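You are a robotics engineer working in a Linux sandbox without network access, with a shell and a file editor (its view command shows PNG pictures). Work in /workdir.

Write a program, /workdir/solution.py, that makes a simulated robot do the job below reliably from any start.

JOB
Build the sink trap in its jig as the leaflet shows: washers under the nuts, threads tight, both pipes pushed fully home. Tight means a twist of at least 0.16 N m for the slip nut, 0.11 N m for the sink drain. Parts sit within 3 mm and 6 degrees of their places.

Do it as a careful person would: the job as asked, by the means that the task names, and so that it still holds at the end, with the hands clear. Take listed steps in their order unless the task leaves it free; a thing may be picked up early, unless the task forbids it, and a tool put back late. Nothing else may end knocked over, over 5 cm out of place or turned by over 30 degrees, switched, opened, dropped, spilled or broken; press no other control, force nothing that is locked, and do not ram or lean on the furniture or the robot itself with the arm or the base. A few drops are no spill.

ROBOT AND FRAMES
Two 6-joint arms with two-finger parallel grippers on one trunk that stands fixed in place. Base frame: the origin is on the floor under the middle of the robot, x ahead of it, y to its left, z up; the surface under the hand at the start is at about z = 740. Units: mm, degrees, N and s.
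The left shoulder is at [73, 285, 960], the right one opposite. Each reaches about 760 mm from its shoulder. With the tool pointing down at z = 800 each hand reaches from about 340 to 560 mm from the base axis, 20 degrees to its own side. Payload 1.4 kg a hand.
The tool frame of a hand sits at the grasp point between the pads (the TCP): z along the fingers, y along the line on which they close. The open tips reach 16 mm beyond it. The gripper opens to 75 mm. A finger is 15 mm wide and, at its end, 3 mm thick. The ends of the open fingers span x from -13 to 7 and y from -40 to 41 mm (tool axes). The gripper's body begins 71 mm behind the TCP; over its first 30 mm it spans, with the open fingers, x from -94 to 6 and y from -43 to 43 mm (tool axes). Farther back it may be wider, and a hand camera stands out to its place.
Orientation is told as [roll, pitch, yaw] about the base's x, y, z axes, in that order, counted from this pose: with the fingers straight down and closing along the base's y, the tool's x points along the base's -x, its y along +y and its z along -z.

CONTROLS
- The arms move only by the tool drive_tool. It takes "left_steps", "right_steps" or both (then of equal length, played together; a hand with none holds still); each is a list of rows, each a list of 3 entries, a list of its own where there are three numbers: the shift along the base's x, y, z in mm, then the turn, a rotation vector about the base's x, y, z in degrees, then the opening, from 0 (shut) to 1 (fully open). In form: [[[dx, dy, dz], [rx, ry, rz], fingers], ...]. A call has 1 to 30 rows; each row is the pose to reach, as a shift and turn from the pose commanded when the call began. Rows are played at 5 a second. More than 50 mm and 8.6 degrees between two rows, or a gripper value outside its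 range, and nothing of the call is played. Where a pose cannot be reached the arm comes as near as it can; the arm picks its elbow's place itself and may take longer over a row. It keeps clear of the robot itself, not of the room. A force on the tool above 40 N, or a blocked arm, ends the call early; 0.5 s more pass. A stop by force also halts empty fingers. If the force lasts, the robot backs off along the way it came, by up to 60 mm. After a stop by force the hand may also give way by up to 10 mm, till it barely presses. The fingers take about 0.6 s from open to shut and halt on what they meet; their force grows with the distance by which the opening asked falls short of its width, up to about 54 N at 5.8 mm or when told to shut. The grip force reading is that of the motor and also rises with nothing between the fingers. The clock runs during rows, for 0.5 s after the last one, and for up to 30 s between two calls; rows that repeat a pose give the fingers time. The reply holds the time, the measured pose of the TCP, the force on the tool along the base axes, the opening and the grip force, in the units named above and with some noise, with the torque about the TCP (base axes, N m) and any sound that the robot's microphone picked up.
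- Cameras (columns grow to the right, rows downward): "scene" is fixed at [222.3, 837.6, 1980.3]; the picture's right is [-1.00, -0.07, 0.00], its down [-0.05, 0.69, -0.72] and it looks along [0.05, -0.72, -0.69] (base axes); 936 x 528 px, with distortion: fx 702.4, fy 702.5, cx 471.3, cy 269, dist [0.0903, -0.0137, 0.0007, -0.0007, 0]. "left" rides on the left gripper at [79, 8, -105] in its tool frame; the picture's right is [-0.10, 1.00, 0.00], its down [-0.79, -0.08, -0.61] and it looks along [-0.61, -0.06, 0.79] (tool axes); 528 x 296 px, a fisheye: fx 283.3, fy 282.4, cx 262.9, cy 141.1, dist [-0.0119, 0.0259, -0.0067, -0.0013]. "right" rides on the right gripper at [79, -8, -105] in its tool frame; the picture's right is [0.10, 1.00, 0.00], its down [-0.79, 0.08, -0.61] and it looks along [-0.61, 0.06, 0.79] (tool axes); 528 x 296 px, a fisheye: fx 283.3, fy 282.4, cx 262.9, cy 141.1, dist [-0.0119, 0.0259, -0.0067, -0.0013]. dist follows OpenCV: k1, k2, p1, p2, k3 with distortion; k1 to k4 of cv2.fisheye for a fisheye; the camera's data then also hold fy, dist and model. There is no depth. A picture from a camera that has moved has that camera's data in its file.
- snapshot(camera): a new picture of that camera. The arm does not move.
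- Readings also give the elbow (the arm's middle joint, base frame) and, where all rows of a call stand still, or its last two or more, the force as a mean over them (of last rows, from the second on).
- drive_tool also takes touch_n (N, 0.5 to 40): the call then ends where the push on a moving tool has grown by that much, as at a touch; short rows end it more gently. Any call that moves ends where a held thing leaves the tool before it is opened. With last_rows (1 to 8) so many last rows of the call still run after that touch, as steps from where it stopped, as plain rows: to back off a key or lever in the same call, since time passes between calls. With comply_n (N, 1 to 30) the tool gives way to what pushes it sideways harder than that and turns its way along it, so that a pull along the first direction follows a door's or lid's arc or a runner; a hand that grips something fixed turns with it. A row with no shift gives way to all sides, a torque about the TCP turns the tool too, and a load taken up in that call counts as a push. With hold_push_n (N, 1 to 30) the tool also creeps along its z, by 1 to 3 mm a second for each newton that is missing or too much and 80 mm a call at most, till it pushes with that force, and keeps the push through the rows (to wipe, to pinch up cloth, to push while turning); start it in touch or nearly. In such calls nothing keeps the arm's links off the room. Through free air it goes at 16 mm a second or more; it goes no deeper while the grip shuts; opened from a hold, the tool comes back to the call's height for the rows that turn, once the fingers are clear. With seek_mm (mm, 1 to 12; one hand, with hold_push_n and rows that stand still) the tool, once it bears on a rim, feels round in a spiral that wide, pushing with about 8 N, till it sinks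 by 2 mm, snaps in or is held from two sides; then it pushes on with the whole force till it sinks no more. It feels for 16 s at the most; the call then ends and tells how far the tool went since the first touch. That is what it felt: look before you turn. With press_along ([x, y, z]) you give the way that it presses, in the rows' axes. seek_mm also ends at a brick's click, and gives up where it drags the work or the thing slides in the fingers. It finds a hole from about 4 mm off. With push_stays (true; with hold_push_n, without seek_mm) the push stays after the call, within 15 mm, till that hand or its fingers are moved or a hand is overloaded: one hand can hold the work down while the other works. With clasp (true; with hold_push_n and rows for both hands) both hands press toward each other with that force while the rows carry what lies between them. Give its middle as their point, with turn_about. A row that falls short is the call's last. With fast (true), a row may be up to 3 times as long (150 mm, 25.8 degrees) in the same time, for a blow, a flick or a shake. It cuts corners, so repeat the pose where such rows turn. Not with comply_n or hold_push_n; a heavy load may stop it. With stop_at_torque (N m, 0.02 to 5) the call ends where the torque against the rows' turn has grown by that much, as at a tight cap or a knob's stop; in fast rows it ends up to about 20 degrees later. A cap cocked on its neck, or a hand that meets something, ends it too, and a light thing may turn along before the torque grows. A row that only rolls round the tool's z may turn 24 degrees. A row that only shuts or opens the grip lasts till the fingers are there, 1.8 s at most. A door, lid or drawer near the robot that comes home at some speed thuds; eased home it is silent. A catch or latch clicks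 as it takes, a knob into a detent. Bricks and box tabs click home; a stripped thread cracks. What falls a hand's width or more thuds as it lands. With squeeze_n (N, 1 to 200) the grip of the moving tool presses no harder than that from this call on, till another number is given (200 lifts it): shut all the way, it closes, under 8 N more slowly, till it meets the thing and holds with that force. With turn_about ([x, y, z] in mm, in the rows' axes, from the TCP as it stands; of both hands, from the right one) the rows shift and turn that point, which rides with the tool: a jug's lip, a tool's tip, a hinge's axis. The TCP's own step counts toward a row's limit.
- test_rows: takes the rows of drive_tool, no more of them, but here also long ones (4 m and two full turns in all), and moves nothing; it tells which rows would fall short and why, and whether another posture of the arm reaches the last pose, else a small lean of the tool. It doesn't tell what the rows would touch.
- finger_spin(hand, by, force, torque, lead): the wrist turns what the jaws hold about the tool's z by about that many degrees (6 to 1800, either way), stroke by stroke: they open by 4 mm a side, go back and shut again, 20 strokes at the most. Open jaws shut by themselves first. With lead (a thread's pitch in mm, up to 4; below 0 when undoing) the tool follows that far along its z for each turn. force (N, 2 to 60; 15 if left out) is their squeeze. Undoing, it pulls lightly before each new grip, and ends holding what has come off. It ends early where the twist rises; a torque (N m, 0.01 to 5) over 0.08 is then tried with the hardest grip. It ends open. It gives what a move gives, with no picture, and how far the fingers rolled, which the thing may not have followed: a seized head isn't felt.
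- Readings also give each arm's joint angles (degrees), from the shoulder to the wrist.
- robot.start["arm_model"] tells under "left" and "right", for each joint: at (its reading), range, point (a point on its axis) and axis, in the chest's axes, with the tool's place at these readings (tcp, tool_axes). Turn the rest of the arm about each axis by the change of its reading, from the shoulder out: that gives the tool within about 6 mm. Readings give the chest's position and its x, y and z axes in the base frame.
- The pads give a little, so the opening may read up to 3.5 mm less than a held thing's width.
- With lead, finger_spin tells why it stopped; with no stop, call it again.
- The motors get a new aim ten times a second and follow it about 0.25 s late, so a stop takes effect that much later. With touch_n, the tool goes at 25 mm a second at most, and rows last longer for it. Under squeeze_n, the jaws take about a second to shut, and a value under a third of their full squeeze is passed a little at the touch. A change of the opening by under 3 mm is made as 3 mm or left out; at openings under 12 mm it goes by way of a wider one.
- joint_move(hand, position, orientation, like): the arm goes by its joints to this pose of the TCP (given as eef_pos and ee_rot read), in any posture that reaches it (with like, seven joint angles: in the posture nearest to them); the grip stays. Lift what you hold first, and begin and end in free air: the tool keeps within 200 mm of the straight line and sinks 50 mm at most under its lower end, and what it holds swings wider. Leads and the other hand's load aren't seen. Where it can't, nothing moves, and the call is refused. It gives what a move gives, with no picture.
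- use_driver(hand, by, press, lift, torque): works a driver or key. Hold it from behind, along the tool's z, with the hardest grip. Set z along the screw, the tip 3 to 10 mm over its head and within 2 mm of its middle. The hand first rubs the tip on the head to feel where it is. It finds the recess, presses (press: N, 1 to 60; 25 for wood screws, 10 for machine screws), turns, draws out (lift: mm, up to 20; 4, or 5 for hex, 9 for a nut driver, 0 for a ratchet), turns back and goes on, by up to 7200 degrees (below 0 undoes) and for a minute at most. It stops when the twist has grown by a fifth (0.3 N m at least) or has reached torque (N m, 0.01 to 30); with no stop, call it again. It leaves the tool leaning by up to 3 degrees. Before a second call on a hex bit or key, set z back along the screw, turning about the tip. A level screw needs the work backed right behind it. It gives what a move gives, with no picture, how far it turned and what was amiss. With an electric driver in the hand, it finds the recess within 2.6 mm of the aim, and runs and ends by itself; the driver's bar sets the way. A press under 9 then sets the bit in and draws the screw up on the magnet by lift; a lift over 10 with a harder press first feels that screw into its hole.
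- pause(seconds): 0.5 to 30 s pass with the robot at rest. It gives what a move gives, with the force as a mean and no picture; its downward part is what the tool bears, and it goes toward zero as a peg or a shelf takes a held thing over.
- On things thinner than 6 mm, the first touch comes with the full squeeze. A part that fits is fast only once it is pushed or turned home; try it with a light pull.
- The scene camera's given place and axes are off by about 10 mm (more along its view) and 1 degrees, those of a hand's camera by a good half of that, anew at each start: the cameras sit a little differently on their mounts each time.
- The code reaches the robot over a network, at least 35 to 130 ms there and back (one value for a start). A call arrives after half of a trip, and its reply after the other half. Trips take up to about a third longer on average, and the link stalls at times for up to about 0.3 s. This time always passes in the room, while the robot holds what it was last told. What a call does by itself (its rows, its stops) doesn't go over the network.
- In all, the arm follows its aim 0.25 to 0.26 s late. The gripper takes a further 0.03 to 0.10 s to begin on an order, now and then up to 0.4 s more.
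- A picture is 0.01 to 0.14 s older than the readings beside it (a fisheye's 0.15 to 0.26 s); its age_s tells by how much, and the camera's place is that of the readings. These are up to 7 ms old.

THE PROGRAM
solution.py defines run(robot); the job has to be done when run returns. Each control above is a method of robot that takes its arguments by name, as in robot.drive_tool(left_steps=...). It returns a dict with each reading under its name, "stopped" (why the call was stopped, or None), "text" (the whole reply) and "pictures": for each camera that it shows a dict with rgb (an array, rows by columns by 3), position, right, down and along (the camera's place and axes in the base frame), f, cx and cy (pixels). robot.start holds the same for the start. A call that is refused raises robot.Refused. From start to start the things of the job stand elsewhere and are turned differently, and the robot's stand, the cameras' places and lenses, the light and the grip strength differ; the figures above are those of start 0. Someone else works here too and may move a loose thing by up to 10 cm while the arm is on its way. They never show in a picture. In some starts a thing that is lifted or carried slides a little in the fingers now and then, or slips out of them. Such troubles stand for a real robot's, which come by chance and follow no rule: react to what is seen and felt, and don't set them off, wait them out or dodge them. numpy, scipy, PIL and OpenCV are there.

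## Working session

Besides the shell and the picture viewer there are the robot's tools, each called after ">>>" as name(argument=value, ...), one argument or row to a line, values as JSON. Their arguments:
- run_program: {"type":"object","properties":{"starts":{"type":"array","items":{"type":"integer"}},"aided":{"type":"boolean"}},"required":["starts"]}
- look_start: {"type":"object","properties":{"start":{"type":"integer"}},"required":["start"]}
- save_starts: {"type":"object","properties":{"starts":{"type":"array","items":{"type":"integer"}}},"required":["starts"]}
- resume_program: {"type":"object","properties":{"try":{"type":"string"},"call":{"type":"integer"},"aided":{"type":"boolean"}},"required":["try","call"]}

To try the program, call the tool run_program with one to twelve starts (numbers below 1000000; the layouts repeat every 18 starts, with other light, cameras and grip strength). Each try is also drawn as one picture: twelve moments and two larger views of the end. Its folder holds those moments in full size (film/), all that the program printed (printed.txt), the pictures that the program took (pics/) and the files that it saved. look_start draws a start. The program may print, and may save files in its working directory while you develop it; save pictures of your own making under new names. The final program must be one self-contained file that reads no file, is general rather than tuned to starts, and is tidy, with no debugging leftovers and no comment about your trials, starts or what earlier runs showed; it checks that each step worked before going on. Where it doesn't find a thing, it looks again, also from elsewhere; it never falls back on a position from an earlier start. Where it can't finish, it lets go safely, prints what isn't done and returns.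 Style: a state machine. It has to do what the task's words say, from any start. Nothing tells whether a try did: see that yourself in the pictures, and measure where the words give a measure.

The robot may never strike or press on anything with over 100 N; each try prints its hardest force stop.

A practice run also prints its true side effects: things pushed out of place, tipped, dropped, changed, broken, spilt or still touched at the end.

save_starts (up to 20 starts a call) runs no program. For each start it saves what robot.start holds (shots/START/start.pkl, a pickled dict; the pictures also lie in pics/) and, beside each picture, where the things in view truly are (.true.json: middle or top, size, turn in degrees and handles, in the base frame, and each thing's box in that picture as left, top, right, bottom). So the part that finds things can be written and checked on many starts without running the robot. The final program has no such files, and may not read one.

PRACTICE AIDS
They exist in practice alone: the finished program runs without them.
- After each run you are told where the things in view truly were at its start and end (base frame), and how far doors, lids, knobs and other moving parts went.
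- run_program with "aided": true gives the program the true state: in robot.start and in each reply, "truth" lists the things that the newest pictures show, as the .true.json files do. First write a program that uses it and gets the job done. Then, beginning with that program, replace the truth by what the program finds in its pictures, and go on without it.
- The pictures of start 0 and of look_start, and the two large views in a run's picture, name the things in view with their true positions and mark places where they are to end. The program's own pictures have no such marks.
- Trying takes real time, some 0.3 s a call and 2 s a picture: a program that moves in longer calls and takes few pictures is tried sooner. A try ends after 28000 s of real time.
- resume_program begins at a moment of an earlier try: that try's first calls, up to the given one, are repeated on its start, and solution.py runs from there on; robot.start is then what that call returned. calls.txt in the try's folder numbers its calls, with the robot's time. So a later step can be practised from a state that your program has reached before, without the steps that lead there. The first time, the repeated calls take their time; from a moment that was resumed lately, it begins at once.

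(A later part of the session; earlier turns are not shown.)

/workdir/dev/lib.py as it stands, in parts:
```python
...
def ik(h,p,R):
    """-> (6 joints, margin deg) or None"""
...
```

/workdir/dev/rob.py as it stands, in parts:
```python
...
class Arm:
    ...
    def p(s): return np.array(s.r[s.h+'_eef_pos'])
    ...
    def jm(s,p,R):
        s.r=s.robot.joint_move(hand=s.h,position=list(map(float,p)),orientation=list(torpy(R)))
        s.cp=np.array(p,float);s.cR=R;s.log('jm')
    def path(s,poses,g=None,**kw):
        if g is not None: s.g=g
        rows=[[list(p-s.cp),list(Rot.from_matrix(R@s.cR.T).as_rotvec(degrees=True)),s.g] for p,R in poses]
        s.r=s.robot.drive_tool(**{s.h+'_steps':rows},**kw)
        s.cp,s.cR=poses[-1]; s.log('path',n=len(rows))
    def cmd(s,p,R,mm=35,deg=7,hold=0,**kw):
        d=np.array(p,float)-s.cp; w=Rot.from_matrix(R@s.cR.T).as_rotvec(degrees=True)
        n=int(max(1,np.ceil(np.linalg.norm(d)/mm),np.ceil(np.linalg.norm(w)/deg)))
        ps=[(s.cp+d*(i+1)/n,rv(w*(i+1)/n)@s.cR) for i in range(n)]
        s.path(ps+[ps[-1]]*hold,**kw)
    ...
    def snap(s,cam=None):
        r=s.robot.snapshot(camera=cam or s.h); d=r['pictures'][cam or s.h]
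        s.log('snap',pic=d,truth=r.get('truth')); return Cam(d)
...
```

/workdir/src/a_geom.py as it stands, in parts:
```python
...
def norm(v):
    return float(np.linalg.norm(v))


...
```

```bash
cd /workdir; cat dev/core.py dev/rob.py dev/jig1.py dev/cal7.py dev/parts1.py
```

```text
import glob,os,pickle,json,time
for _f in sorted(glob.glob('/workdir/src/*.py')): exec(compile(open(_f).read(),_f,'exec'))
from lib import grid,show,zoom
np.set_printoptions(precision=2,suppress=True,linewidth=200)
def draw(pic,items,k=2,gain=1.,box=None,flip=True):
    """items: (outline, T) or (uv array, colour)"""
    im=cv2.resize(pic.rgb,None,fx=k,fy=k,interpolation=cv2.INTER_CUBIC)
    im=(255*np.clip(im/255.*gain,0,1)**.75).astype(np.uint8)
    for it in items:
        if isinstance(it[0],Outline):
            o,T=it
            if o.count<8: continue
            o.seek(T,2); e,w=o.errors(T,1.5); pts=zip(o.uv,[(0,255,0) if g else (255,0,0) for g in (abs(e)<1.2)&(w>.1)])
        else: pts=[(u,it[1]) for u in it[0]]
        for u,c in pts: cv2.circle(im,tuple(int(round(((a+.5)*k-.5)*16)) for a in u),14 if k>2 else 10,c,-1,cv2.LINE_AA,4)
    if box is not None:
        (cx,cy),w,h=box; x0=int(np.clip(cx-w/2,0,pic.width-w)); y0=int(np.clip(cy-h/2,0,pic.height-h)); im=im[y0*k:(y0+h)*k,x0*k:(x0+w)*k]
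    return np.ascontiguousarray(im[::-1,::-1]) if flip and pic.fisheye else im
from scipy.spatial import cKDTree
def refine_dims(make,D,views,free,its=4,prior=(20,20,20,5,5,5),reach=2.5,sd=2.,others=None,spacing=2.):
    """views: list of [pic,T]; T updated in place"""
    for it in range(its):
        sh=make(**D); sh2=[make(**{**D,k:D[k]+.1}) for k in free]
        H=np.eye(len(free))/sd**2; g=np.zeros(len(free)); sup=[]; es=[]
        for v in views:
            p,U=v[:2]; ot=v[2] if len(v)>2 else ()
            o=Outline(p,sh,U,ot,spacing=spacing)
            if o.count<10: continue
            x,_=fit(lambda x:[U@nudge(x)],[o],prior,(reach,2)); U=v[1]=U@nudge(x)
            o=Outline(p,sh,U,ot,spacing=spacing); sup.append(o.support(U)); o.seek(U,reach); e,w=o.errors(U,reach*.4); es.append(e[w>.3])
            eye=inv(U)[:3,3]; uv=p.project(apply(U,o.points))
            dn=lambda Q:np.sum((p.project(apply(U,Q))-uv)*o.normal,1)
            Jp=np.stack([dn(apply(nudge(1e-3*a),o.points))*1e3 for a in np.eye(6)],1); Jd=[]
            for s2 in sh2:
                Q,A=s2.edges(eye,.25); d,i=cKDTree(np.hstack([Q,A*3])).query(np.hstack([o.points,o.along*3]))
                dd=Q[i]-o.points; dd-=o.along*np.sum(dd*o.along,1)[:,None]
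                Jd.append(np.where(d<.6,dn(o.points+dd),0)/.1)
            Jd=np.stack(Jd,1); A=Jp.T@(Jp*w[:,None])+np.diag(1/np.square(prior)); B=Jp.T@(Jd*w[:,None]); K=np.linalg.solve(A,B)
            H+=Jd.T@(Jd*w[:,None])-B.T@K; g+=Jd.T@(e*w)-K.T@(Jp.T@(e*w))
        dx=-np.linalg.solve(H,g)
        for k,d in zip(free,dx): D[k]=round(float(D[k]+np.clip(d*1.3,-1,1)),2)
        print('support %.3f rms %.3f'%(np.mean(sup),np.concatenate(es).std()),{k:D[k] for k in free})
    print('sd',dict(zip(free,np.sqrt(np.diag(np.linalg.inv(H))).round(2).tolist())))
    return D
from lib import *
import time
def j7(q): return [q[0],q[1],0,q[2],q[3],q[4],q[5]]
def j6(j): return np.array([j[0],j[1],j[3],j[4],j[5],j[6]])
def torpy(R): return Rot.from_matrix(R@R0.T).as_euler('xyz',degrees=True)
LOG=[]
def save(): pickle.dump(LOG,open('log.pkl','wb'))
class Arm:
    def __init__(s,robot,h): s.robot=robot; s.h=h; s.r=robot.start; s.g=1; s.cp=s.p; s.cR=s.R
    @property
    def p(s): return np.array(s.r[s.h+'_eef_pos'])
    @property
    def R(s): return rpy(s.r[s.h+'_ee_rot'])
    @property
    def q(s): return j6(s.r[s.h+'_joint angles'])
    @property
    def cq(s): return ik(s.h,s.cp,s.cR)[0]
    def log(s,kind,**kw):
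        if s.r['stopped']: print('stopped',s.r['stopped'])
        for k in s.r:
            if 'reach' in k: print(k,s.r[k])
        LOG.append(dict(kind=kind,h=s.h,cp=s.cp,cR=s.cR,cq=s.cq,q=s.q,p=s.p,R=s.R,r={k:v for k,v in s.r.items() if k!='pictures'},real=time.time(),**kw))
    def jm(s,p,R):
        s.r=s.robot.joint_move(hand=s.h,position=list(map(float,p)),orientation=list(torpy(R)))
        s.cp=np.array(p,float);s.cR=R;s.log('jm')
    def path(s,poses,g=None,**kw):
        if g is not None: s.g=g
        rows=[[list(p-s.cp),list(Rot.from_matrix(R@s.cR.T).as_rotvec(degrees=True)),s.g] for p,R in poses]
        s.r=s.robot.drive_tool(**{s.h+'_steps':rows},**kw)
        s.cp,s.cR=poses[-1]; s.log('path',n=len(rows))
    def cmd(s,p,R,mm=35,deg=7,hold=0,**kw):
        d=np.array(p,float)-s.cp; w=Rot.from_matrix(R@s.cR.T).as_rotvec(degrees=True)
        n=int(max(1,np.ceil(np.linalg.norm(d)/mm),np.ceil(np.linalg.norm(w)/deg)))
        ps=[(s.cp+d*(i+1)/n,rv(w*(i+1)/n)@s.cR) for i in range(n)]
        s.path(ps+[ps[-1]]*hold,**kw)
    def cmdq(s,q,**kw): s.cmd(*fk(s.h,j7(q)),**kw)
    def pause(s,t=.5): s.r=s.robot.pause(seconds=t); s.log('pause')
    def snap(s,cam=None):
        r=s.robot.snapshot(camera=cam or s.h); d=r['pictures'][cam or s.h]
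        s.log('snap',pic=d,truth=r.get('truth')); return Cam(d)
def view(h,tgt,dist,yaw,tilt,off=14):
    R=Rz(yaw)@Ry(-tilt)@R0
    a=np.radians(37.6-off); d=R@np.array([-np.sin(a),0,np.cos(a)])
    cam=np.array(tgt,float)-d*dist
    return cam-R@np.array([79,8 if h=='left' else -8,-105]),R
from core import *
L=pickle.load(open('../runs/006_start4/log.pkl','rb')); S=[l for l in L if l['kind']=='snap']
D=dict(b=60,t=10,w1=78.5,hw=32,zw=84.5,c0=31,zc=76,ci=18.7,l0=20,l1=60,m0=39.5,m1=53,w0=58.7,ch=3.5)
def jig(b,t,w1,hw,zw,c0,zc,ci,l0,l1,m0,m1,w0,ch,a=110):
    def rect(x0,x1,y0,y1,z): return [(x0,y0,z),(x1,y0,z),(x1,y1,z),(x0,y1,z),(x0,y0,z)]
    so=[Box((-a,-b,0),(a,b,t))]; li=[rect(-a,a,-b,b,t),rect(-a,a,-b,b,0)]
    for s in(-1,1):
        so.append(Box((s*w0,-hw,t),(s*w1,hw,zw-ch*.6))); so.append(Box((s*(w0+ch),-hw,t),(s*w1,hw,zw)))
        li+=[rect(s*l0,s*l1,-m1,-m0,t),rect(s*(w0+ch),s*w1,-hw,hw,zw),[(s*w1,-hw,t),(s*w1,hw,t)]]
        for u in(-1,1):
            so.append(Box((s*c0,u*ci,t),(s*w1,u*hw,zc-ch*.6)))
            li+=[[(s*w1,u*hw,zw),(s*w1,u*hw,t),(s*c0,u*hw,t),(s*c0,u*hw,zc),(s*w0,u*hw,zc)],[(s*c0,u*hw,t),(s*c0,u*ci,t),(s*c0,u*ci,zc-ch)],[(s*c0,u*hw,zc),(s*c0,u*(ci+ch),zc)]]
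    return Shape(so+[Lines(*li)],(0,0,30),130,1.5)
def mask(p,h):
    P=[[(60,0),(60,70),(120,140),(172,195),(188,192),(176,66),(240,56),(240,24),(308,24),(310,165),(318,183),(330,180),(418,58),(380,0)]] if h=='left' else [[(460,0),(452,70),(400,135),(342,203),(327,198),(334,72),(266,60),(266,26),(204,26),(204,170),(196,190),(184,186),(92,72),(125,0)]]
    m=np.zeros((296,528),np.uint8); cv2.fillPoly(m,[np.array(P[0])],1); p.free&=m[::-1,::-1]==0
if __name__=='__main__':
  J=jig(**D); W=shift(505,70,740)@rot_z(-90); out=[]; Ts=[]; pics=[]
  for i,l in enumerate(S):
    t0=time.time(); p=Picture(l['pic']); mask(p,l['h']); T=inv(p.pose)@W; best=None
    o=Outline(p,J,T)
    for U in slid(o,T,40,3):
        for st in((10,8,6),(5,3,2)):
            o=Outline(p,J,U); x,H=fit(lambda x:[U@nudge(x)],[o],[20,20,20,5,5,5],st); U=U@nudge(x)
        s=o.support(U)
        if best is None or s>best[0]: best=(s,o,U)
    s,o,U=best; print(i,round(s,2),o.count,round(time.time()-t0,2),end=' | '); Ts.append(U); pics.append(p)
    out.append(draw(p,[(o,U)],2,1.3)[200:,200:850])
  show(grid(out[::5][:9],3))
  pickle.dump(Ts,open('jigT.pkl','wb'))
from jig1 import *
D.update({'b': 60, 't': 10.1, 'w1': 78.2, 'hw': 32, 'zw': 85.8, 'c0': 31.15, 'zc': 76.5, 'ci': 17.9, 'l0': 19.8, 'l1': 60.6, 'm0': 38.1, 'm1': 53, 'w0': 58.1, 'ch': 2.9})
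L7=pickle.load(open('../runs/007_start4/log.pkl','rb')); S7=[l for l in L7 if l['kind']=='snap']
K={'left':Kinematics(-1),'right':Kinematics(1)}
def told(l):
    T=np.eye(4);T[:3,:3]=l['R'];T[:3,3]=l['p'];return T
Ts=pickle.load(open('jigT2.pkl','rb')); obs=[(l,T) for l,T in zip(S,Ts)]
E={h:ArmErrors(inv(told(l))@Picture(l['pic']).told) for h,l in(('left',S[0]),('right',S[-1]))}
def qq(l): return K[l['h']].joints(told(l))
def tool(l,x=None,lean=True):
    h=l['h']; x=E[h].x if x is None else x
    if 'G' not in l: l['Q']=qq(l); l['G']=K[h].gravity(l['Q'])
    return K[h].tool(l['Q']+ArmErrors.bends(x,l['G'],np.clip((l['cq']-l['q'])/DEAD_BAND*2,-1,1)*lean))
def res(x,pr=False):
    W=shift(521+x[0],61+x[1],740+x[3])@rot_z(-92+x[2]); r=[]
    for l,T in obs:
        v=x[4:28] if l['h']=='left' else x[28:]
        r.append(difference(tool(l,v)@E[l['h']].seat(v),W@inv(T)))
    r=np.array(r)
    if pr: return r
    return np.concatenate([(r/[.5,.5,.5,.1,.1,.1]).ravel(),x[4:]/np.tile(ArmErrors.SPREAD,2),[x[3]/.3]])
if os.path.exists('cal7.pkl'): x=pickle.load(open('cal7.pkl','rb'))
else:
    x=least_squares(res,np.zeros(52)).x; pickle.dump(x,open('cal7.pkl','wb')); print(res(x,True).std(0),x[:4],x[4:].reshape(-1,6))
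E['left'].x=x[4:28];E['right'].x=x[28:]; W=shift(521+x[0],61+x[1],740+x[3])@rot_z(-92+x[2])
def pic(l):
    p=Picture(l['pic']); p.pose=tool(l,lean=l['h']=='right' or not any(l is k for k in S7[18:27]))@E[l['h']].seat(); return p
if __name__=='__main__':
    J=jig(**D)
    for l in S7:
        if l['tag']=='jig':
            p=pic(l); mask(p,l['h']); U=inv(p.pose)@W; o=Outline(p,J,U); x,_=fit(lambda x:[U@nudge(x)],[o],[20,20,20,5,5,5],(6,3,2)); print(x,o.support(U@nudge(x)))
    # finger vertices: (left open, left 19), (right open, right 19)
    def tri(h,obs,side):
        p=Picture(S7[22 if h=='left' else 49]['pic']); M=E[h].seat()
        def f(P): return np.concatenate([p.project(apply(inv(M),P+[0,side*w/2,0]))-[527-(((u%900)+.5)/2.25-.5+60),295-(((v%472)+.5)/2.25-.5)] for w,(u,v) in zip((75,19),obs)])
        s=least_squares(f,np.zeros(3)); return s.x,np.abs(s.fun).max().round(1)
    for n,a,b in (('tipin',(276,421),(389,886)),('tipout',(267,425),(381,889)),('kink',(182,325),(335,815)),('shoulder',(68,232),(205,672)),('baseout',(33,178),(188,615)),('basein',(134,153),(308,600)),('slider',(392,108),(578,583)),('slidertop',(390,45),(585,510)),('outtop',(22,145),(174,575))):
        print('L y+',n,tri('left',(a,b),1))
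    for n,a,b in (('tipin',(589,397),(473,880)),('tipout',(597,398),(481,881)),('kink',(641,322),(513,803)),('shoulder',(781,156),(637,622)),('baseout',(790,126),(637,590)),('basein',(686,121),(510,588)),('padback',(579,368),(464,850))):
        print('L y-',n,tri('left',(a,b),-1))
    for n,a,b in (('tipin',(1521,438),(1404,905)),('tipout',(1530,441),(1412,906)),('kink',(1578,375),(1449,836)),('shoulder',(1724,257),(1578,698)),('baseout',(1762,188),(1592,633)),('basein',(1658,173),(1465,622))):
        print('R y-',n,tri('right',(a,b),-1))
    for n,a,b in (('tipin',(1204,414),(1317,897)),('tipout',(1196,415),(1309,898)),('shoulder',(993,185),(1138,650)),('baseout',(983,152),(1133,617)),('basein',(1083,151),(1259,620)),('padback',(1213,379),(1324,868))):
        print('R y+',n,tri('right',(a,b),1))
from cal7 import *
import sys
def up(pr,rings): 
    pr=np.array(pr,float); z0,z1=pr[:,1].min(),pr[:,1].max()
    return Shape([Turned(pr,[pr[i] for i in rings])],(0,0,(z0+z1)/2),np.hypot(pr[:,0].max(),(z1-z0)/2)+1,.6)
def nut(R,H,ri,lip,R2): return up([(22,0),(R,0),(R,H-2),(R2,H),(ri,H),(ri,H-lip),(22,H-lip)],[1,3,4,5])
def drain(R,H,t,rb,ri,ri2,c): return up([(16.5,0),(rb,0),(rb,H-t),(R,H-t),(R,H),(ri2,H),(ri,H-c)],[1,3,4,5,6])
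def flange(R,H,h1,r2,h2,rt,ri): return up([(ri,0),(R,0),(R,h1),(r2,h2),(rt,H),(ri,H)],[1,2,5])
def washer(R,H,rb,ri): return up([(ri,0),(rb,0),(R,H),(ri,H)],[1,2,3])
def gasket(R,H,t,rb,ri): return up([(ri,0),(rb,0),(rb,H-t),(R,H-t),(R,H),(ri,H)],[1,3,4,5])
def strainer(R,h,t,rb,rk,k0,H,rs): return up([(0,0),(rb,0),(rb,h-t),(R,h-t),(R,h),(rs,h),(rs,k0),(rk,k0),(rk,H-2),(rk-2,H),(0,H)],[1,4,7,9])
def leg(r,L,R,s,ri,d): return Turned([(14,0),(r,0),(r,L-s-2),(R,L-s),(R,L),(ri,L),(ri,L-3),(16.2,L-3.1),(16.2,L-d),(14,L-d)],[(R,L-s),(R,L),(ri,L)])
def bend(r,L1,L2,R,s,ri,d,B):
    return Shape([(Elbow(B,r,180),shift(0,0,57.5)@rot_x(-90)),(leg(r,L1-57.5,R,s,ri,d),shift(-B,0,57.5)),(leg(r,L2-57.5,R,s,ri,d),shift(B,0,57.5))],(0,0,70),90)
def tube(r,ri,L): return Turned([(ri,0),(r,0),(r,L),(ri,L)],[(r,L),(ri,L)])
def arm(r,ri,B,H,Lx):
    return Shape([(tube(r,ri,H-B),shift(0,0,H-B)@rot_x(180)),(Elbow(B,r,90),shift(B,0,H-B)@rot_x(90)@rot_z(90)),(tube(r,ri,Lx-B),shift(B,0,H)@rot_y(90))],(70,0,50),105)
C=dict(nut=(nut,dict(R=25.5,H=20,ri=17,lip=3,R2=24.5),shift(515,454,740)),
drain=(drain,dict(R=29,H=39,t=2,rb=20,ri=16.5,ri2=19,c=2.5),shift(606,433,740)),
flange=(flange,dict(R=29,H=16,h1=6,r2=25.5,h2=12,rt=19,ri=16.5),shift(410,603,740)),
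washer=(washer,dict(R=19,H=10,rb=18.5,ri=16.2),shift(438,-167,762)),
gasket=(gasket,dict(R=16,H=10,t=2.5,rb=13.5,ri=10.5),shift(428,-236,762)),
strainer=(strainer,dict(R=21,h=13,t=1.5,rb=15,rk=6,k0=21,H=34,rs=2.5),shift(606,-209,740)),
bend=(bend,dict(r=17.5,L1=130,L2=110,R=21.5,s=28,ri=19,d=25,B=40),shift(439,243,760)@rot_z(-82)@rot_x(87)@shift(0,0,-65)),
arm=(arm,dict(r=16,ri=14,B=30,H=75,Lx=155),shift(462,-400,756)@rot_z(20)@rot_x(90)@shift(-69.5,0,-45.5)))
if __name__=='__main__':
  out=[]
  for name in sys.argv[1:]:
    make,d,T=C[name]; V=[]; sh=make(**d)
    for l in S7:
        if l['tag']==name:
            p=pic(l); mask(p,l['h']); U=inv(p.pose)@T; o=Outline(p,sh,U); U=slid(o,U,50)[0]; Tw=p.pose@U; ray=unit(apply(Tw,sh.middle)-p.pose[:3,3]); m=apply(Tw,sh.middle); m=m+ray*(apply(T,sh.middle)[2]-m[2])/ray[2]; U=inv(p.pose)@shift(m-apply(T,sh.middle))@T
            for st in((8,5),(4,3)):
                o=Outline(p,sh,U); x,_=fit(lambda x:[U@nudge(x)],[o],[3,3,1,.3,.3,2],st); U=U@nudge(x)
            print(apply(p.pose@U,sh.middle)-apply(T,sh.middle),as_nudge(inv(T)@p.pose@U)[3:] if name in('bend','arm') else '',end=' '); V.append([p,U])
    print(); print(name); d0=dict(d)
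    import io,contextlib
    b=io.StringIO()
    with contextlib.redirect_stdout(b): refine_dims(make,d,V,[k for k in d if k not in('R',) or name=='bend' or name=='nut'],5,prior=(1,1,.1,.05,.05,1) if name not in('bend','arm') else (1,.1,1,.2,1,.1))
    print('\n'.join(b.getvalue().splitlines()[-2:])); sh=make(**d)
    for p,U in (V[0],V[2]): out.append(draw(p,[(Outline(p,sh,U),U)],4,1.3,(p.project(apply(U,sh.middle)),100,90)) if name not in('bend','arm') else draw(p,[(Outline(p,sh,U),U)],2,1.,(p.project(apply(U,sh.middle)),200,180)))
  show(grid(out,4))
```

```bash
cd /workdir; cat dev/lib.py dev/ov.py solution.py; python3 dev/ov.py | head -80; cat shots/4/pics/*scene*.true.json 2>/dev/null | head -50; ls shots/4 shots/4/pics
```

```text
import numpy as np, cv2, json, pickle
from scipy.spatial.transform import Rotation as Rot
R0=np.diag([-1.,1,-1])
def rpy(a): return Rot.from_euler('xyz',a,degrees=True).as_matrix()@R0
def rv(v): return Rot.from_rotvec(np.array(v,float),degrees=True).as_matrix()
class Cam:
    def __init__(s,d):
        s.p=np.array(d['position'],float); R=np.array([d['right'],d['down'],d['along']],float).T
        u,_,vt=np.linalg.svd(R); s.R=u@vt
        s.f=np.array([d['f'],d.get('fy',d['f'])]); s.c=np.array([d['cx'],d['cy']]); s.k=np.array(d.get('dist',[0]*5),float); s.fish=d.get('model')=='fisheye'
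        s.rgb=d.get('rgb')
    def pix(s,X):
        X=np.asarray(X,float); k=s.k
        if s.fish:
            r=np.hypot(X[...,0],X[...,1])+1e-9; t=np.arctan2(r,X[...,2]); t2=t*t
            d=t*(1+t2*(k[0]+t2*(k[1]+t2*(k[2]+t2*k[3]))))
            return X[...,:2]*(d/r)[...,None]*s.f+s.c
        x=X[...,0]/X[...,2];y=X[...,1]/X[...,2];r2=x*x+y*y;g=1+r2*(k[0]+r2*(k[1]+r2*k[4]))
        return np.stack([x*g+2*k[2]*x*y+k[3]*(r2+2*x*x),y*g+k[2]*(r2+2*y*y)+2*k[3]*x*y],-1)*s.f+s.c
    def proj(s,P): return s.pix((np.asarray(P,float)-s.p)@s.R)
    def ray(s,uv):
        uv=np.asarray(uv,float); K=np.array([[s.f[0],0,s.c[0]],[0,s.f[1],s.c[1]],[0,0,1]])
        n=(cv2.fisheye.undistortPoints if s.fish else cv2.undistortPoints)(uv.reshape(-1,1,2),K,s.k).reshape(uv.shape)
        d=np.concatenate([n,np.ones(n.shape[:-1]+(1,))],-1)@s.R.T
        return d/np.linalg.norm(d,axis=-1,keepdims=True)
    def hit(s,uv,z):
        d=s.ray(uv); return s.p+d*((z-s.p[2])/d[...,2])[...,None]
def load(path):
    d=json.load(open(path.replace('.png','.json'))); d['rgb']=cv2.imread(path)[...,::-1].copy(); return Cam(d)
def grid(ims,n):
    ims=list(ims)
    while len(ims)%n: ims.append(np.zeros_like(ims[0]))
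    return np.vstack([np.hstack(ims[i:i+n]) for i in range(0,len(ims),n)])
def show(im,name='v'): cv2.imwrite(f'/workdir/dev/{name}.png',np.ascontiguousarray(im[...,::-1]) if im.ndim==3 else im)
def Rx(a): c,s=np.cos(np.radians(a)),np.sin(np.radians(a)); return np.array([[1,0,0],[0,c,-s],[0,s,c]])
def Ry(a): c,s=np.cos(np.radians(a)),np.sin(np.radians(a)); return np.array([[c,0,s],[0,1,0],[-s,0,c]])
def Rz(a): c,s=np.cos(np.radians(a)),np.sin(np.radians(a)); return np.array([[c,-s,0],[s,c,0],[0,0,1]])
PAR=np.array([20,264,60,245,74,44.0,166.3,0,0])
def fk(h,j,P=PAR):
    s=1 if h=='right' else -1
    A=Rz(s*j[0]); t=j[1]+j[3]+j[4]
    R=A@Ry(t)@Rx(s*(j[5]-90))@Rz(s*j[6])
    p=np.array([60,-300*s,960])+A@(np.array([P[0],0,0])+Ry(j[1])@[0,0,P[1]]+Ry(j[1]+j[3])@[-P[2],0,P[3]]+Ry(t)@[P[7],0,P[4]])+R@[P[5],P[8],P[6]]
    return p,R
LO=np.array([-148,-88,2,-88,2,-118.]);HI=np.array([173,118,175,88,178,118.])
def ik(h,p,R):
    """-> (6 joints, margin deg) or None"""
    s=1 if h=='right' else -1
    W=np.asarray(p,float)-R@[44,0,166.3]-[60,-300*s,960]
    psi=np.degrees(np.arctan2(W[1],W[0])); M=Rz(-psi)@R
    b=np.degrees(np.arcsin(np.clip(-M[1,2],-1,1))); t=np.degrees(np.arctan2(M[0,2],M[2,2]))%360; c=np.degrees(np.arctan2(M[1,0],M[1,1]))
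    if t>300: t-=360
    r=np.hypot(W[0],W[1])-20-74*np.sin(np.radians(t)); z=W[2]-74*np.cos(np.radians(t))
    L=np.hypot(60,245); cs=(r*r+z*z-264**2-L*L)/(2*264*L)
    if abs(cs)>1: return None,-99
    e=np.arccos(cs); j2=np.degrees(np.arctan2(r,z)-np.arctan2(L*np.sin(e),264+L*np.cos(e))); j3=np.degrees(e)+13.76
    j=np.array([s*psi,j2,j3,t-j2-j3,90+s*b,s*c])
    return j,min((j-LO).min(),(HI-j).min(),j3-13.76)
def zoom(im,x0,y0,x1,y1,k=4,gain=1.,ticks=True,flip=True):
    """crop in upright (rotated 180) coordinates"""
    if flip: im=im[::-1,::-1]
    o=cv2.resize(np.ascontiguousarray(im[y0:y1,x0:x1]),None,fx=k,fy=k,interpolation=cv2.INTER_CUBIC)
    o=(255*np.clip(o/255.*gain,0,1)**.75).astype(np.uint8)
    if ticks:
        for x in range(-(-x0//20)*20,x1,20): cv2.putText(o,str(x),(int((x-x0+.5)*k)-10,18),0,.4,(255,255,0),1); cv2.line(o,(int((x-x0+.5)*k),0),(int((x-x0+.5)*k),6),(255,255,0))
        for y in range(-(-y0//20)*20,y1,20): cv2.putText(o,str(y),(8,int((y-y0+.5)*k)+4),0,.4,(255,255,0),1); cv2.line(o,(0,int((y-y0+.5)*k)),(6,int((y-y0+.5)*k)),(255,255,0))
    return o
import json,pickle,numpy as np,cv2
for s in range(18):
    th={}
    for c in ['scene','left','right']:
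        for t in json.load(open(f'shots/{s}/pics/000_{c}.true.json'))['things']:
            th[(t['name'],tuple(t['centre']))]=t
    d=pickle.load(open(f'shots/{s}/start.pkl','rb'))
    print('start',s,d['left_eef_pos'],d['right_eef_pos'],d['pictures']['scene']['position'],d['pictures']['scene']['along'],d['chest position'])
    for k in sorted(th):
        t=th[k]; print('   ',t['name'],t['centre'],t['size'],t['yaw'],t['tilt'],t['foot_top_z'],{a:b for a,b in t.items() if a not in('name','centre','size','yaw','tilt','foot_top_z','box')})
ims=[cv2.imread(f'shots/{s}/pics/000_scene.png') for s in range(18)]
for k in range(3):
    g=ims[6*k:6*k+6]
    cv2.imwrite(f'dev/ov{k}.png',np.vstack([np.hstack(g[2*i:2*i+2]) for i in range(3)]))
import sys; sys.path.insert(0,'/workdir/dev')
from rob import *
def run(robot):
    rng=np.random.default_rng(1); A={}
    P={'left':dict(nut=(515,454,750),drain=(606,433,760),flange=(410,603,748),bend=(420,243,760),tail=(640,131,756)),
       'right':dict(washer=(438,-167,767),gasket=(428,-236,767),strainer=(606,-209,757),arm=(430,-390,756))}
    for h in('left','right'):
        a=A[h]=Arm(robot,h); s=1 if h=='right' else -1
        home=(np.array([350,-s*330,950.]),rpy([0,-20,0]))
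        a.jm(*home)
        def shot(tag):
            a.pause(); a.snap(); LOG[-1]['tag']=tag
        n=0
        while n<6:
            p,R=view(h,[510,68,780],rng.uniform(230,330),s*25+rng.uniform(-70,70),rng.uniform(0,50),rng.uniform(8,18))
            q,m=ik(h,p,R)
            if m<10 or p[2]<875 or p[0]<250: continue
            n+=1; a.cmd(p,R); shot('jig')
        for name,c in P[h].items():
            base=np.degrees(np.arctan2(c[1]+300*s,c[0]-60)); done=0
            for yaw,tilt in((0,0),(60,0),(0,35),(-50,25),(50,30),(0,20),(20,45),(-20,45)):
                for dist in range(150,260,10):
                    p,R=view(h,c,dist,base+yaw,tilt,12)
                    ok=ik(h,p,R)[1]>5 and p[2]>c[2]+(62 if name!='tail' else 110)
                    if ok: break
                if ok and done<4:
                    if not done: a.cmd(a.cp+[0,0,max(0,900-a.cp[2])],a.cR); a.cmd(np.array([p[0],p[1],900]),R)
                    a.cmd(p,R); shot(name); done+=1
        a.cmd(a.cp+[0,0,60],a.cR); a.cmd(np.array([330,-s*200,830.]),rpy([0,0,0]))
        for g in(1,.75,.5,.25,0):
            a.cmd(a.cp,a.cR,g=g,hold=2); shot('fingers')
        # stiffness
        for p,t in(([300,-s*130,790],0),([360,-s*20,785],40)):
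            p=np.array(p,float); R=rpy([0,-t,s*30]); a.cmd(p+[0,0,30],R)
            for z in(775,760,750,740,730,720,705,690,720,750,800):
                a.cmd(np.array([p[0],p[1],z]),R,mm=10); a.pause(); LOG[-1]['tag']='press'
                if abs(a.r[h+'_contact_force'][2])>28: a.cmd(np.array([p[0],p[1],800]),R,mm=10); break
        a.cmd(*home,g=1)
        q=a.cq
        for d in [1.5]+[.1]*6+[.2]*4+[-1.5]+[-.2]*10:
            q=q+d; a.cmdq(q); LOG[-1]['tag']='small'
    l,r=A['left'],A['right']
    r.cmd(*view('right',[360,90,1020],340,80,50,14))
    for yaw,g in((0,1),(-45,1),(-90,1),(-135,1),(45,0)):
        l.cmd(np.array([340,90,930.]),rpy([0,0,yaw]),g=g); l.pause(); l.log('other',tag='lefthand'); r.pause(); r.snap(); LOG[-1]['tag']='hand'
    save()
start 0 [269.7, 0.6, 994.3] [156.5, -541.7, 1020.8] [ 222.3  837.6 1980.3] [ 0.0486 -0.7182 -0.6942] [0.0, -0.0, 960.0]
    chrome tailpiece [344.0, -588.0, 756.0] [32.0, 32.0, 85.0] 3.0 90 [740.0, 772.0] {}
    drain strainer [144.0, -486.0, 757.0] [42.0, 42.0, 34.0] 79.0 0 [740.0, 774.0] {}
    peg board [174.0, -632.0, 757.0] [220.0, 135.0, 34.0] -137.0 0 [740.0, 774.0] {}
    sink drain [493.0, -31.0, 759.0] [58.0, 58.0, 39.0] 52.0 0 [740.0, 779.0] {}
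    slip nut [355.0, -113.0, 750.0] [52.0, 52.0, 20.0] 49.0 0 [740.0, 760.0] {}
    slip nut [630.0, -320.0, 750.0] [52.0, 52.0, 20.0] 127.0 0 [740.0, 760.0] {}
    slip washer [153.0, -603.0, 767.0] [38.0, 38.0, 10.0] -137.0 0 [762.0, 772.0] {}
    slip washer [204.0, -555.0, 767.0] [38.0, 38.0, 10.0] -137.0 0 [762.0, 772.0] {}
    tailpiece gasket [102.0, -651.0, 767.0] [32.0, 32.0, 10.0] -137.0 0 [762.0, 772.0] {}
    trap bend [417.0, -285.0, 760.0] [123.0, 43.0, 130.0] -140.0 87 [734.0, 786.0] {}
    wall arm [-11.0, -764.0, 756.0] [171.0, 32.0, 91.0] -47.0 90 [740.0, 772.0] {}
    wall flange [635.0, -175.0, 748.0] [58.0, 58.0, 16.0] -111.0 0 [740.0, 756.0] {}
start 1 [311.2, 112.0, 993.2] [256.3, -470.1, 989.7] [-263.3  825.4 2088.5] [ 0.4184 -0.4916 -0.7638] [-0.0, 0.1, 960.0]
    chrome tailpiece [661.0, -154.0, 756.0] [32.0, 32.0, 85.0] -165.0 90 [740.0, 772.0] {}
    drain strainer [394.0, -252.0, 757.0] [42.0, 42.0, 34.0] 10.0 0 [740.0, 774.0] {}
    peg board [512.0, -265.0, 757.0] [220.0, 135.0, 34.0] -85.0 0 [740.0, 774.0] {}
    sink drain [331.0, 347.0, 759.0] [58.0, 58.0, 39.0] -101.0 0 [740.0, 779.0] {}
    slip nut [295.0, 123.0, 750.0] [52.0, 52.0, 20.0] -59.0 0 [740.0, 760.0] {}
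    slip nut [644.0, 113.0, 750.0] [52.0, 52.0, 20.0] 88.0 0 [740.0, 760.0] {}
    slip washer [471.0, -193.0, 767.0] [38.0, 38.0, 10.0] -85.0 0 [762.0, 772.0] {}
    slip washer [476.0, -263.0, 767.0] [38.0, 38.0, 10.0] -85.0 0 [762.0, 772.0] {}
    tailpiece gasket [482.0, -333.0, 767.0] [32.0, 32.0, 10.0] -85.0 0 [762.0, 772.0] {}
    trap bend [517.0, 174.0, 760.0] [123.0, 43.0, 130.0] -90.0 87 [734.0, 786.0] {}
    wall arm [592.0, -501.0, 756.0] [171.0, 32.0, 91.0] -23.0 90 [740.0, 772.0] {}
    wall flange [489.0, 330.0, 748.0] [58.0, 58.0, 16.0] -113.0 0 [740.0, 756.0] {}
start 2 [238.6, 494.0, 988.5] [281.4, -430.5, 988.1] [-1308.5   399.2  2158.6] [ 0.8101 -0.1328 -0.5711] [0.0, 0.1, 960.0]
    chrome tailpiece [421.0, -256.0, 770.0] [32.0, 32.0, 85.0] 168.0 90 [754.0, 786.0] {}
    drain strainer [622.0, 54.0, 757.0] [42.0, 42.0, 34.0] 138.0 0 [740.0, 774.0] {}
    peg board [400.0, -167.0, 757.0] [220.0, 135.0, 34.0] -103.0 0 [740.0, 774.0] {}
    sink drain [724.0, 393.0, 759.0] [58.0, 58.0, 39.0] 127.0 0 [740.0, 779.0] {}
    slip nut [417.0, 575.0, 750.0] [52.0, 52.0, 20.0] -92.0 0 [740.0, 760.0] {}
    slip nut [485.0, 388.0, 750.0] [52.0, 52.0, 20.0] -85.0 0 [740.0, 760.0] {}
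    slip washer [367.0, -154.0, 767.0] [38.0, 38.0, 10.0] -103.0 0 [762.0, 772.0] {}
    slip washer [383.0, -86.0, 767.0] [38.0, 38.0, 10.0] -103.0 0 [762.0, 772.0] {}
    tailpiece gasket [351.0, -222.0, 767.0] [32.0, 32.0, 10.0] -103.0 0 [762.0, 772.0] {}
    trap bend [585.0, 273.0, 760.0] [123.0, 43.0, 130.0] -93.0 87 [734.0, 786.0] {}
    wall arm [493.0, -395.0, 756.0] [171.0, 32.0, 91.0] -5.0 90 [740.0, 772.0] {}
    wall flange [596.0, 476.0, 748.0] [58.0, 58.0, 16.0] -172.0 0 [740.0, 756.0] {}
start 3 [253.3, 472.8, 988.5] [270.7, -451.3, 988.2] [ -94.1  976.8 2193.9] [ 0.2946 -0.5389 -0.7892] [0.1, -0.1, 959.9]
    chrome tailpiece [613.0, -283.0, 756.0] [32.0, 32.0, 85.0] 68.0 90 [740.0, 772.0] {}
    drain strainer [650.0, -163.0, 757.0] [42.0, 42.0, 34.0] -48.0 0 [740.0, 774.0] {}
    peg board [407.0, -192.0, 757.0] [220.0, 135.0, 34.0] -110.0 0 [740.0, 774.0] {}
    sink drain [591.0, 356.0, 759.0] [58.0, 58.0, 39.0] -114.0 0 [740.0, 779.0] {}
    slip nut [326.0, 272.0, 750.0] [52.0, 52.0, 20.0] 149.0 0 [740.0, 760.0] {}
    slip nut [370.0, 443.0, 750.0] [52.0, 52.0, 20.0] 153.0 0 [740.0, 760.0] {}
    slip washer [375.0, -175.0, 767.0] [38.0, 38.0, 10.0] -110.0 0 [762.0, 772.0] {}
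    slip washer [400.0, -109.0, 767.0] [38.0, 38.0, 10.0] -110.0 0 [762.0, 772.0] {}
    tailpiece gasket [351.0, -241.0, 767.0] [32.0, 32.0, 10.0] -110.0 0 [762.0, 772.0] {}
    trap bend [462.0, 214.0, 760.0] [123.0, 43.0, 130.0] -86.0 87 [734.0, 786.0] {}
    wall arm [467.0, -449.0, 756.0] [171.0, 32.0, 91.0] -23.0 90 [740.0, 772.0] {}
    wall flange [515.0, 473.0, 748.0] [58.0, 58.0, 16.0] 51.0 0 [740.0, 756.0] {}
start 4 [336.7, 268.2, 991.2] [295.6, -405.3, 989.4] [  32.4    1.7 1480.8] [ 0.5478  0.0118 -0.8365] [0.1, 0.0, 960.0]
    chrome tailpiece [640.0, 131.0, 756.0] [32.0, 32.0, 85.0] 165.0 90 [740.0, 772.0] {}
    drain strainer [606.0, -209.0, 757.0] [42.0, 42.0, 34.0] 178.0 0 [740.0, 774.0] {}
    peg board [472.0, -177.0, 757.0] [220.0, 135.0, 34.0] -98.0 0 [740.0, 774.0] {}
    sink drain [606.0, 433.0, 759.0] [58.0, 58.0, 39.0] -42.0 0 [740.0, 779.0] {}
    slip nut [515.0, 454.0, 750.0] [52.0, 52.0, 20.0] -87.0 0 [740.0, 760.0] {}
    slip nut [533.0, 554.0, 750.0] [52.0, 52.0, 20.0] 168.0 0 [740.0, 760.0] {}
    slip washer [438.0, -167.0, 767.0] [38.0, 38.0, 10.0] -98.0 0 [762.0, 772.0] {}
    slip washer [448.0, -98.0, 767.0] [38.0, 38.0, 10.0] -98.0 0 [762.0, 772.0] {}
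    tailpiece gasket [428.0, -236.0, 767.0] [32.0, 32.0, 10.0] -98.0 0 [762.0, 772.0] {}
    trap bend [439.0, 243.0, 760.0] [123.0, 43.0, 130.0] -82.0 87 [734.0, 786.0] {}
    wall arm [462.0, -400.0, 756.0] [171.0, 32.0, 91.0] 20.0 90 [740.0, 772.0] {}
    wall flange [410.0, 603.0, 748.0] [58.0, 58.0, 16.0] 153.0 0 [740.0, 756.0] {}
start 5 [262.5, 463.1, 989.0] [263.1, -463.6, 988.7] [  41.7   17.4 1494.2] [ 0.6619  0.1309 -0.7381] [0.1, -0.0, 960.2]
    chrome tailpiece [539.0, -493.0, 756.0] [32.0, 32.0, 85.0] 175.0 90 [740.0, 772.0] {}
    drain strainer [512.0, 24.0, 769.0] [42.0, 42.0, 34.0] -24.0 0 [752.0, 786.0] {}
    peg board [471.0, -232.0, 757.0] [220.0, 135.0, 34.0] -93.0 0 [740.0, 774.0] {}
    sink drain [391.0, 289.0, 759.0] [58.0, 58.0, 39.0] 141.0 0 [740.0, 779.0] {}
    slip nut [503.0, 489.0, 750.0] [52.0, 52.0, 20.0] -14.0 0 [740.0, 760.0] {}
    slip nut [513.0, 372.0, 750.0] [52.0, 52.0, 20.0] 176.0 0 [740.0, 760.0] {}
    slip washer [436.0, -225.0, 767.0] [38.0, 38.0, 10.0] -93.0 0 [762.0, 772.0] {}
    slip washer [440.0, -155.0, 767.0] [38.0, 38.0, 10.0] -93.0 0 [762.0, 772.0] {}
    tailpiece gasket [432.0, -295.0, 767.0] [32.0, 32.0, 10.0] -93.0 0 [762.0, 772.0] {}
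    trap bend [640.0, 215.0, 760.0] [123.0, 43.0, 130.0] -91.0 87 [734.0, 786.0] {}
    wall arm [584.0, -411.0, 756.0] [171.0, 32.0, 91.0] 0.0 90 [740.0, 772.0] {}
    wall flange [714.0, 398.0, 748.0] [58.0, 58.0, 16.0] 102.0 0 [740.0, 756.0] {}
start 6 [272.6, 450.5, 989.1] [254.1, -477.6, 988.2] [  22.4   16.5 1473. ] [ 0.4452  0.1071 -0.889 ] [-0.1, -0.1, 960.0]
    chrome tailpiece [647.0, -283.0, 756.0] [32.0, 32.0, 85.0] 30.0 90 [740.0, 772.0] {}
{"time_s": 0.0, "things": [{"name": "trap bend", "centre": [439.0, 243.0, 760.0], "size": [123.0, 43.0, 130.0], "yaw": -82.0, "tilt": 87, "foot_top_z": [734.0, 786.0], "box": [307, 266, 379, 335]}, {"name": "slip washer", "centre": [448.0, -98.0, 767.0], "size": [38.0, 38.0, 10.0], "yaw": -98.0, "tilt": 0, "foot_top_z": [762.0, 772.0], "box": [517, 281, 538, 300]}, {"name": "slip washer", "centre": [438.0, -167.0, 767.0], "size": [38.0, 38.0, 10.0], "yaw": -98.0, "tilt": 0, "foot_top_z": [762.0, 772.0], "box": [555, 286, 576, 306]}, {"name": "wall flange", "centre": [410.0, 603.0, 748.0], "size": [58.0, 58.0, 16.0], "yaw": 153.0, "tilt": 0, "foot_top_z": [740.0, 756.0], "box": [119, 298, 160, 329]}, {"name": "tailpiece gasket", "centre": [428.0, -236.0, 767.0], "size": [32.0, 32.0, 10.0], "yaw": -98.0, "tilt": 0, "foot_top_z": [762.0, 772.0], "box": [596, 292, 614, 309]}, {"name": "drain strainer", "centre": [606.0, -209.0, 757.0], "size": [42.0, 42.0, 34.0], "yaw": 178.0, "tilt": 0, "foot_top_z": [740.0, 774.0], "box": [566, 221, 587, 238]}, {"name": "slip nut", "centre": [515.0, 454.0, 750.0], "size": [52.0, 52.0, 20.0], "yaw": -87.0, "tilt": 0, "foot_top_z": [740.0, 760.0], "box": [239, 249, 260, 277]}, {"name": "slip nut", "centre": [533.0, 554.0, 750.0], "size": [52.0, 52.0, 20.0], "yaw": 168.0, "tilt": 0, "foot_top_z":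 [740.0, 760.0], "box": [175, 243, 190, 268]}, {"name": "chrome tailpiece", "centre": [640.0, 131.0, 756.0], "size": [32.0, 32.0, 85.0], "yaw": 165.0, "tilt": 90, "foot_top_z": [740.0, 772.0], "box": [400, 195, 428, 234]}, {"name": "wall arm", "centre": [462.0, -400.0, 756.0], "size": [171.0, 32.0, 91.0], "yaw": 20.0, "tilt": 90, "foot_top_z": [740.0, 772.0], "box": [670, 244, 731, 338]}, {"name": "sink drain", "centre": [606.0, 433.0, 759.0], "size": [58.0, 58.0, 39.0], "yaw": -42.0, "tilt": 0, "foot_top_z": [740.0, 779.0]}, {"name": "peg board", "centre": [472.0, -177.0, 757.0], "size": [220.0, 135.0, 34.0], "yaw": -98.0, "tilt": 0, "foot_top_z": [740.0, 774.0], "box": [506, 249, 628, 327]}]}shots/4:
pics
start.pkl

shots/4/pics:
000_left.json
000_left.png
000_left.true.json
000_right.json
000_right.png
000_right.true.json
000_scene.json
000_scene.png
000_scene.true.jsonTraceback (most recent call last):
  File "/workdir/dev/ov.py", line 10, in <module>
    t=th[k]; print('   ',t['name'],t['centre'],t['size'],t['yaw'],t['tilt'],t['foot_top_z'],{a:b for a,b in t.items() if a not in('name','centre','size','yaw','tilt','foot_top_z','box')})
             ~~~~~^^^^^^^^^^^^^^^^^^^^^^^^^^^^^^^^^^^^^^^^^^^^^^^^^^^^^^^^^^^^^^^^^^^^^^^^^^^^^^^^^^^^^^^^^^^^^^^^^^^^^^^^^^^^^^^^^^^^^^^^^^^^^^^^^^^^^^^^^^^^^^^^^^^^^^^^^^^^^^^^^^^^^^^^^
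BrokenPipeError: [Errno 32] Broken pipe
```

View /workdir/start0/pics/000_scene.png

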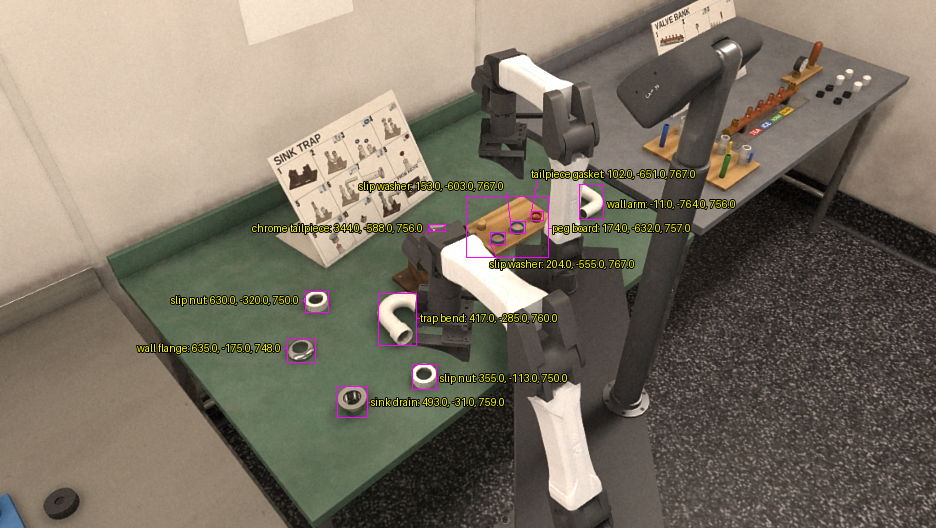

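```bash
cd /workdir; ls runs/005_start9 runs/005_start9/pics | head -60; python3 - <<'E'
import cv2,glob
fs=sorted(glob.glob('runs/005_start9/pics/*.png'))
print(len(fs))
ims=[cv2.resize(cv2.imread(f)[::-1,::-1],(264,148)) for f in fs if 'scene' not in f]
import numpy as np
while len(ims)%5: ims.append(ims[0]*0)
cv2.imwrite('dev/v.png',np.vstack([np.hstack(ims[i:i+5]) for i in range(0,len(ims),5)]))
print([f[-14:] for f in fs if 'scene' not in f])
E
```

```text
runs/005_start9:
calls.txt
film
film.png
pics
printed.txt
solution.py

runs/005_start9/pics:
000_left.json
000_left.png
000_right.json
000_right.png
000_scene.json
000_scene.png
007_right.json
007_right.png
012_right.json
012_right.png
016_right.json
016_right.png
021_right.json
021_right.png
025_right.json
025_right.png
030_right.json
030_right.png
035_right.json
035_right.png
039_right.json
039_right.png
044_right.json
044_right.png
048_right.json
048_right.png
053_right.json
053_right.png
058_right.json
058_right.png
15
['s/000_left.png', '/000_right.png', '/007_right.png', '/012_right.png', '/016_right.png', '/021_right.png', '/025_right.png', '/030_right.png', '/035_right.png', '/039_right.png', '/044_right.png', '/048_right.png', '/053_right.png', '/058_right.png']
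```

View /workdir/dev/v.png

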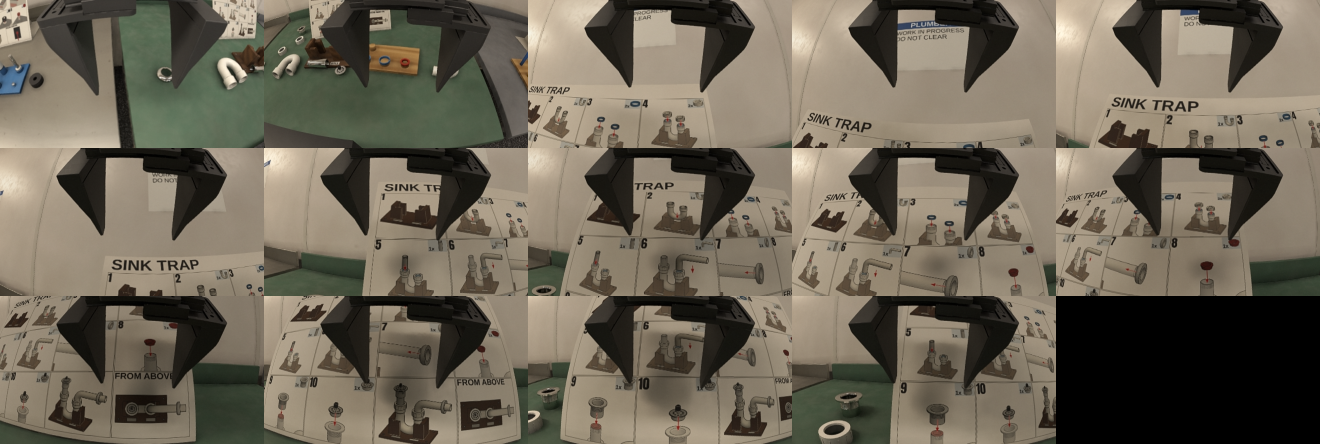

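```bash
cd /workdir; python3 - <<'E'
import cv2,glob,numpy as np
def L(n): 
    im=cv2.imread(f'runs/005_start9/pics/{n}_right.png')[::-1,::-1]; return (255*np.clip(im/255.*1.5,0,1)**.8).astype(np.uint8)
a=cv2.resize(L('048')[60:296,130:500],None,fx=2.4,fy=2.4,interpolation=cv2.INTER_CUBIC)
b=cv2.resize(L('035')[60:296,50:420],None,fx=2.4,fy=2.4,interpolation=cv2.INTER_CUBIC)
cv2.imwrite('dev/v.png',np.hstack([a,b]))
E
```

```text
(no output)
```

View /workdir/dev/v.png

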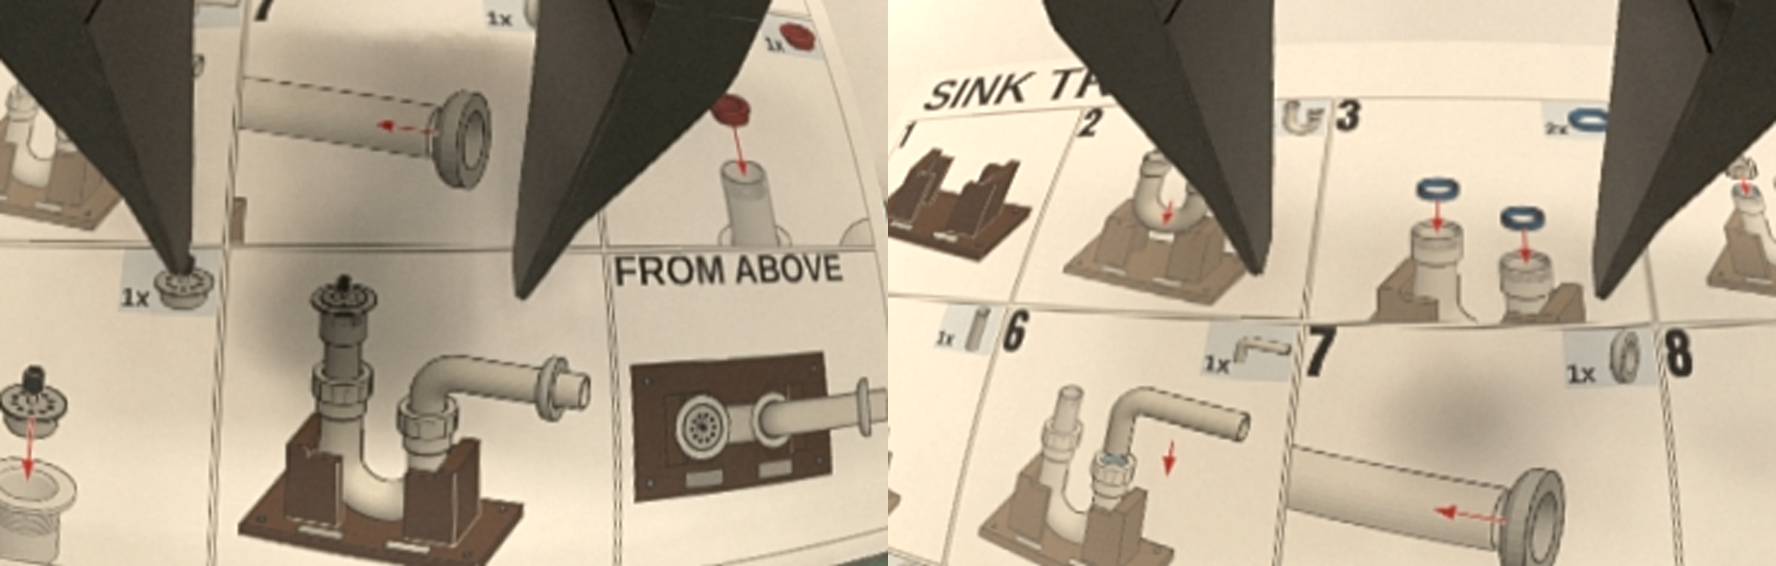

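```bash
cd /workdir; cat > solution.py <<'E'
import sys; sys.path.insert(0,'/workdir/dev')
from rob import *
def frame(z,x):
    z=np.array(z,float); z/=np.linalg.norm(z); x=np.array(x,float); x-=z*(x@z); x/=np.linalg.norm(x); return np.stack([x,np.cross(z,x),z],1)
def run(robot):
    t0=time.time()
    l,r=Arm(robot,'left'),Arm(robot,'right')
    c=np.array([400,0,950.])
    RL=frame([0.2,-1,-0.3],[0,0,-1]); RR=frame([0.2,1,-0.1],[-1,0,0])
    print(ik('left',c,RL),ik('right',c,RR))
    r.jm(c-RR[:,2]*150,RR); l.jm(c,RL); l.cmd(l.cp,l.cR,g=.78,hold=1)
    rows=[[list(RR[:,2]*10*(i+1)),[0,0,0],1] for i in range(19)]
    t=robot.test_rows(right_steps=rows); print(t['text'] if isinstance(t,dict) else t)
    for d in (100,60,40,20,10,0,-10):
        r.cmd(c-RR[:,2]*d,RR,hold=1); print(d,r.p.round(),r.r['right_contact_force'],r.r['stopped'])
    r.snap(); l.snap(); r.snap('scene'); print(r.r['text'])
    print(time.time()-t0,t0%1000)
E
```

```text
(no output)
```

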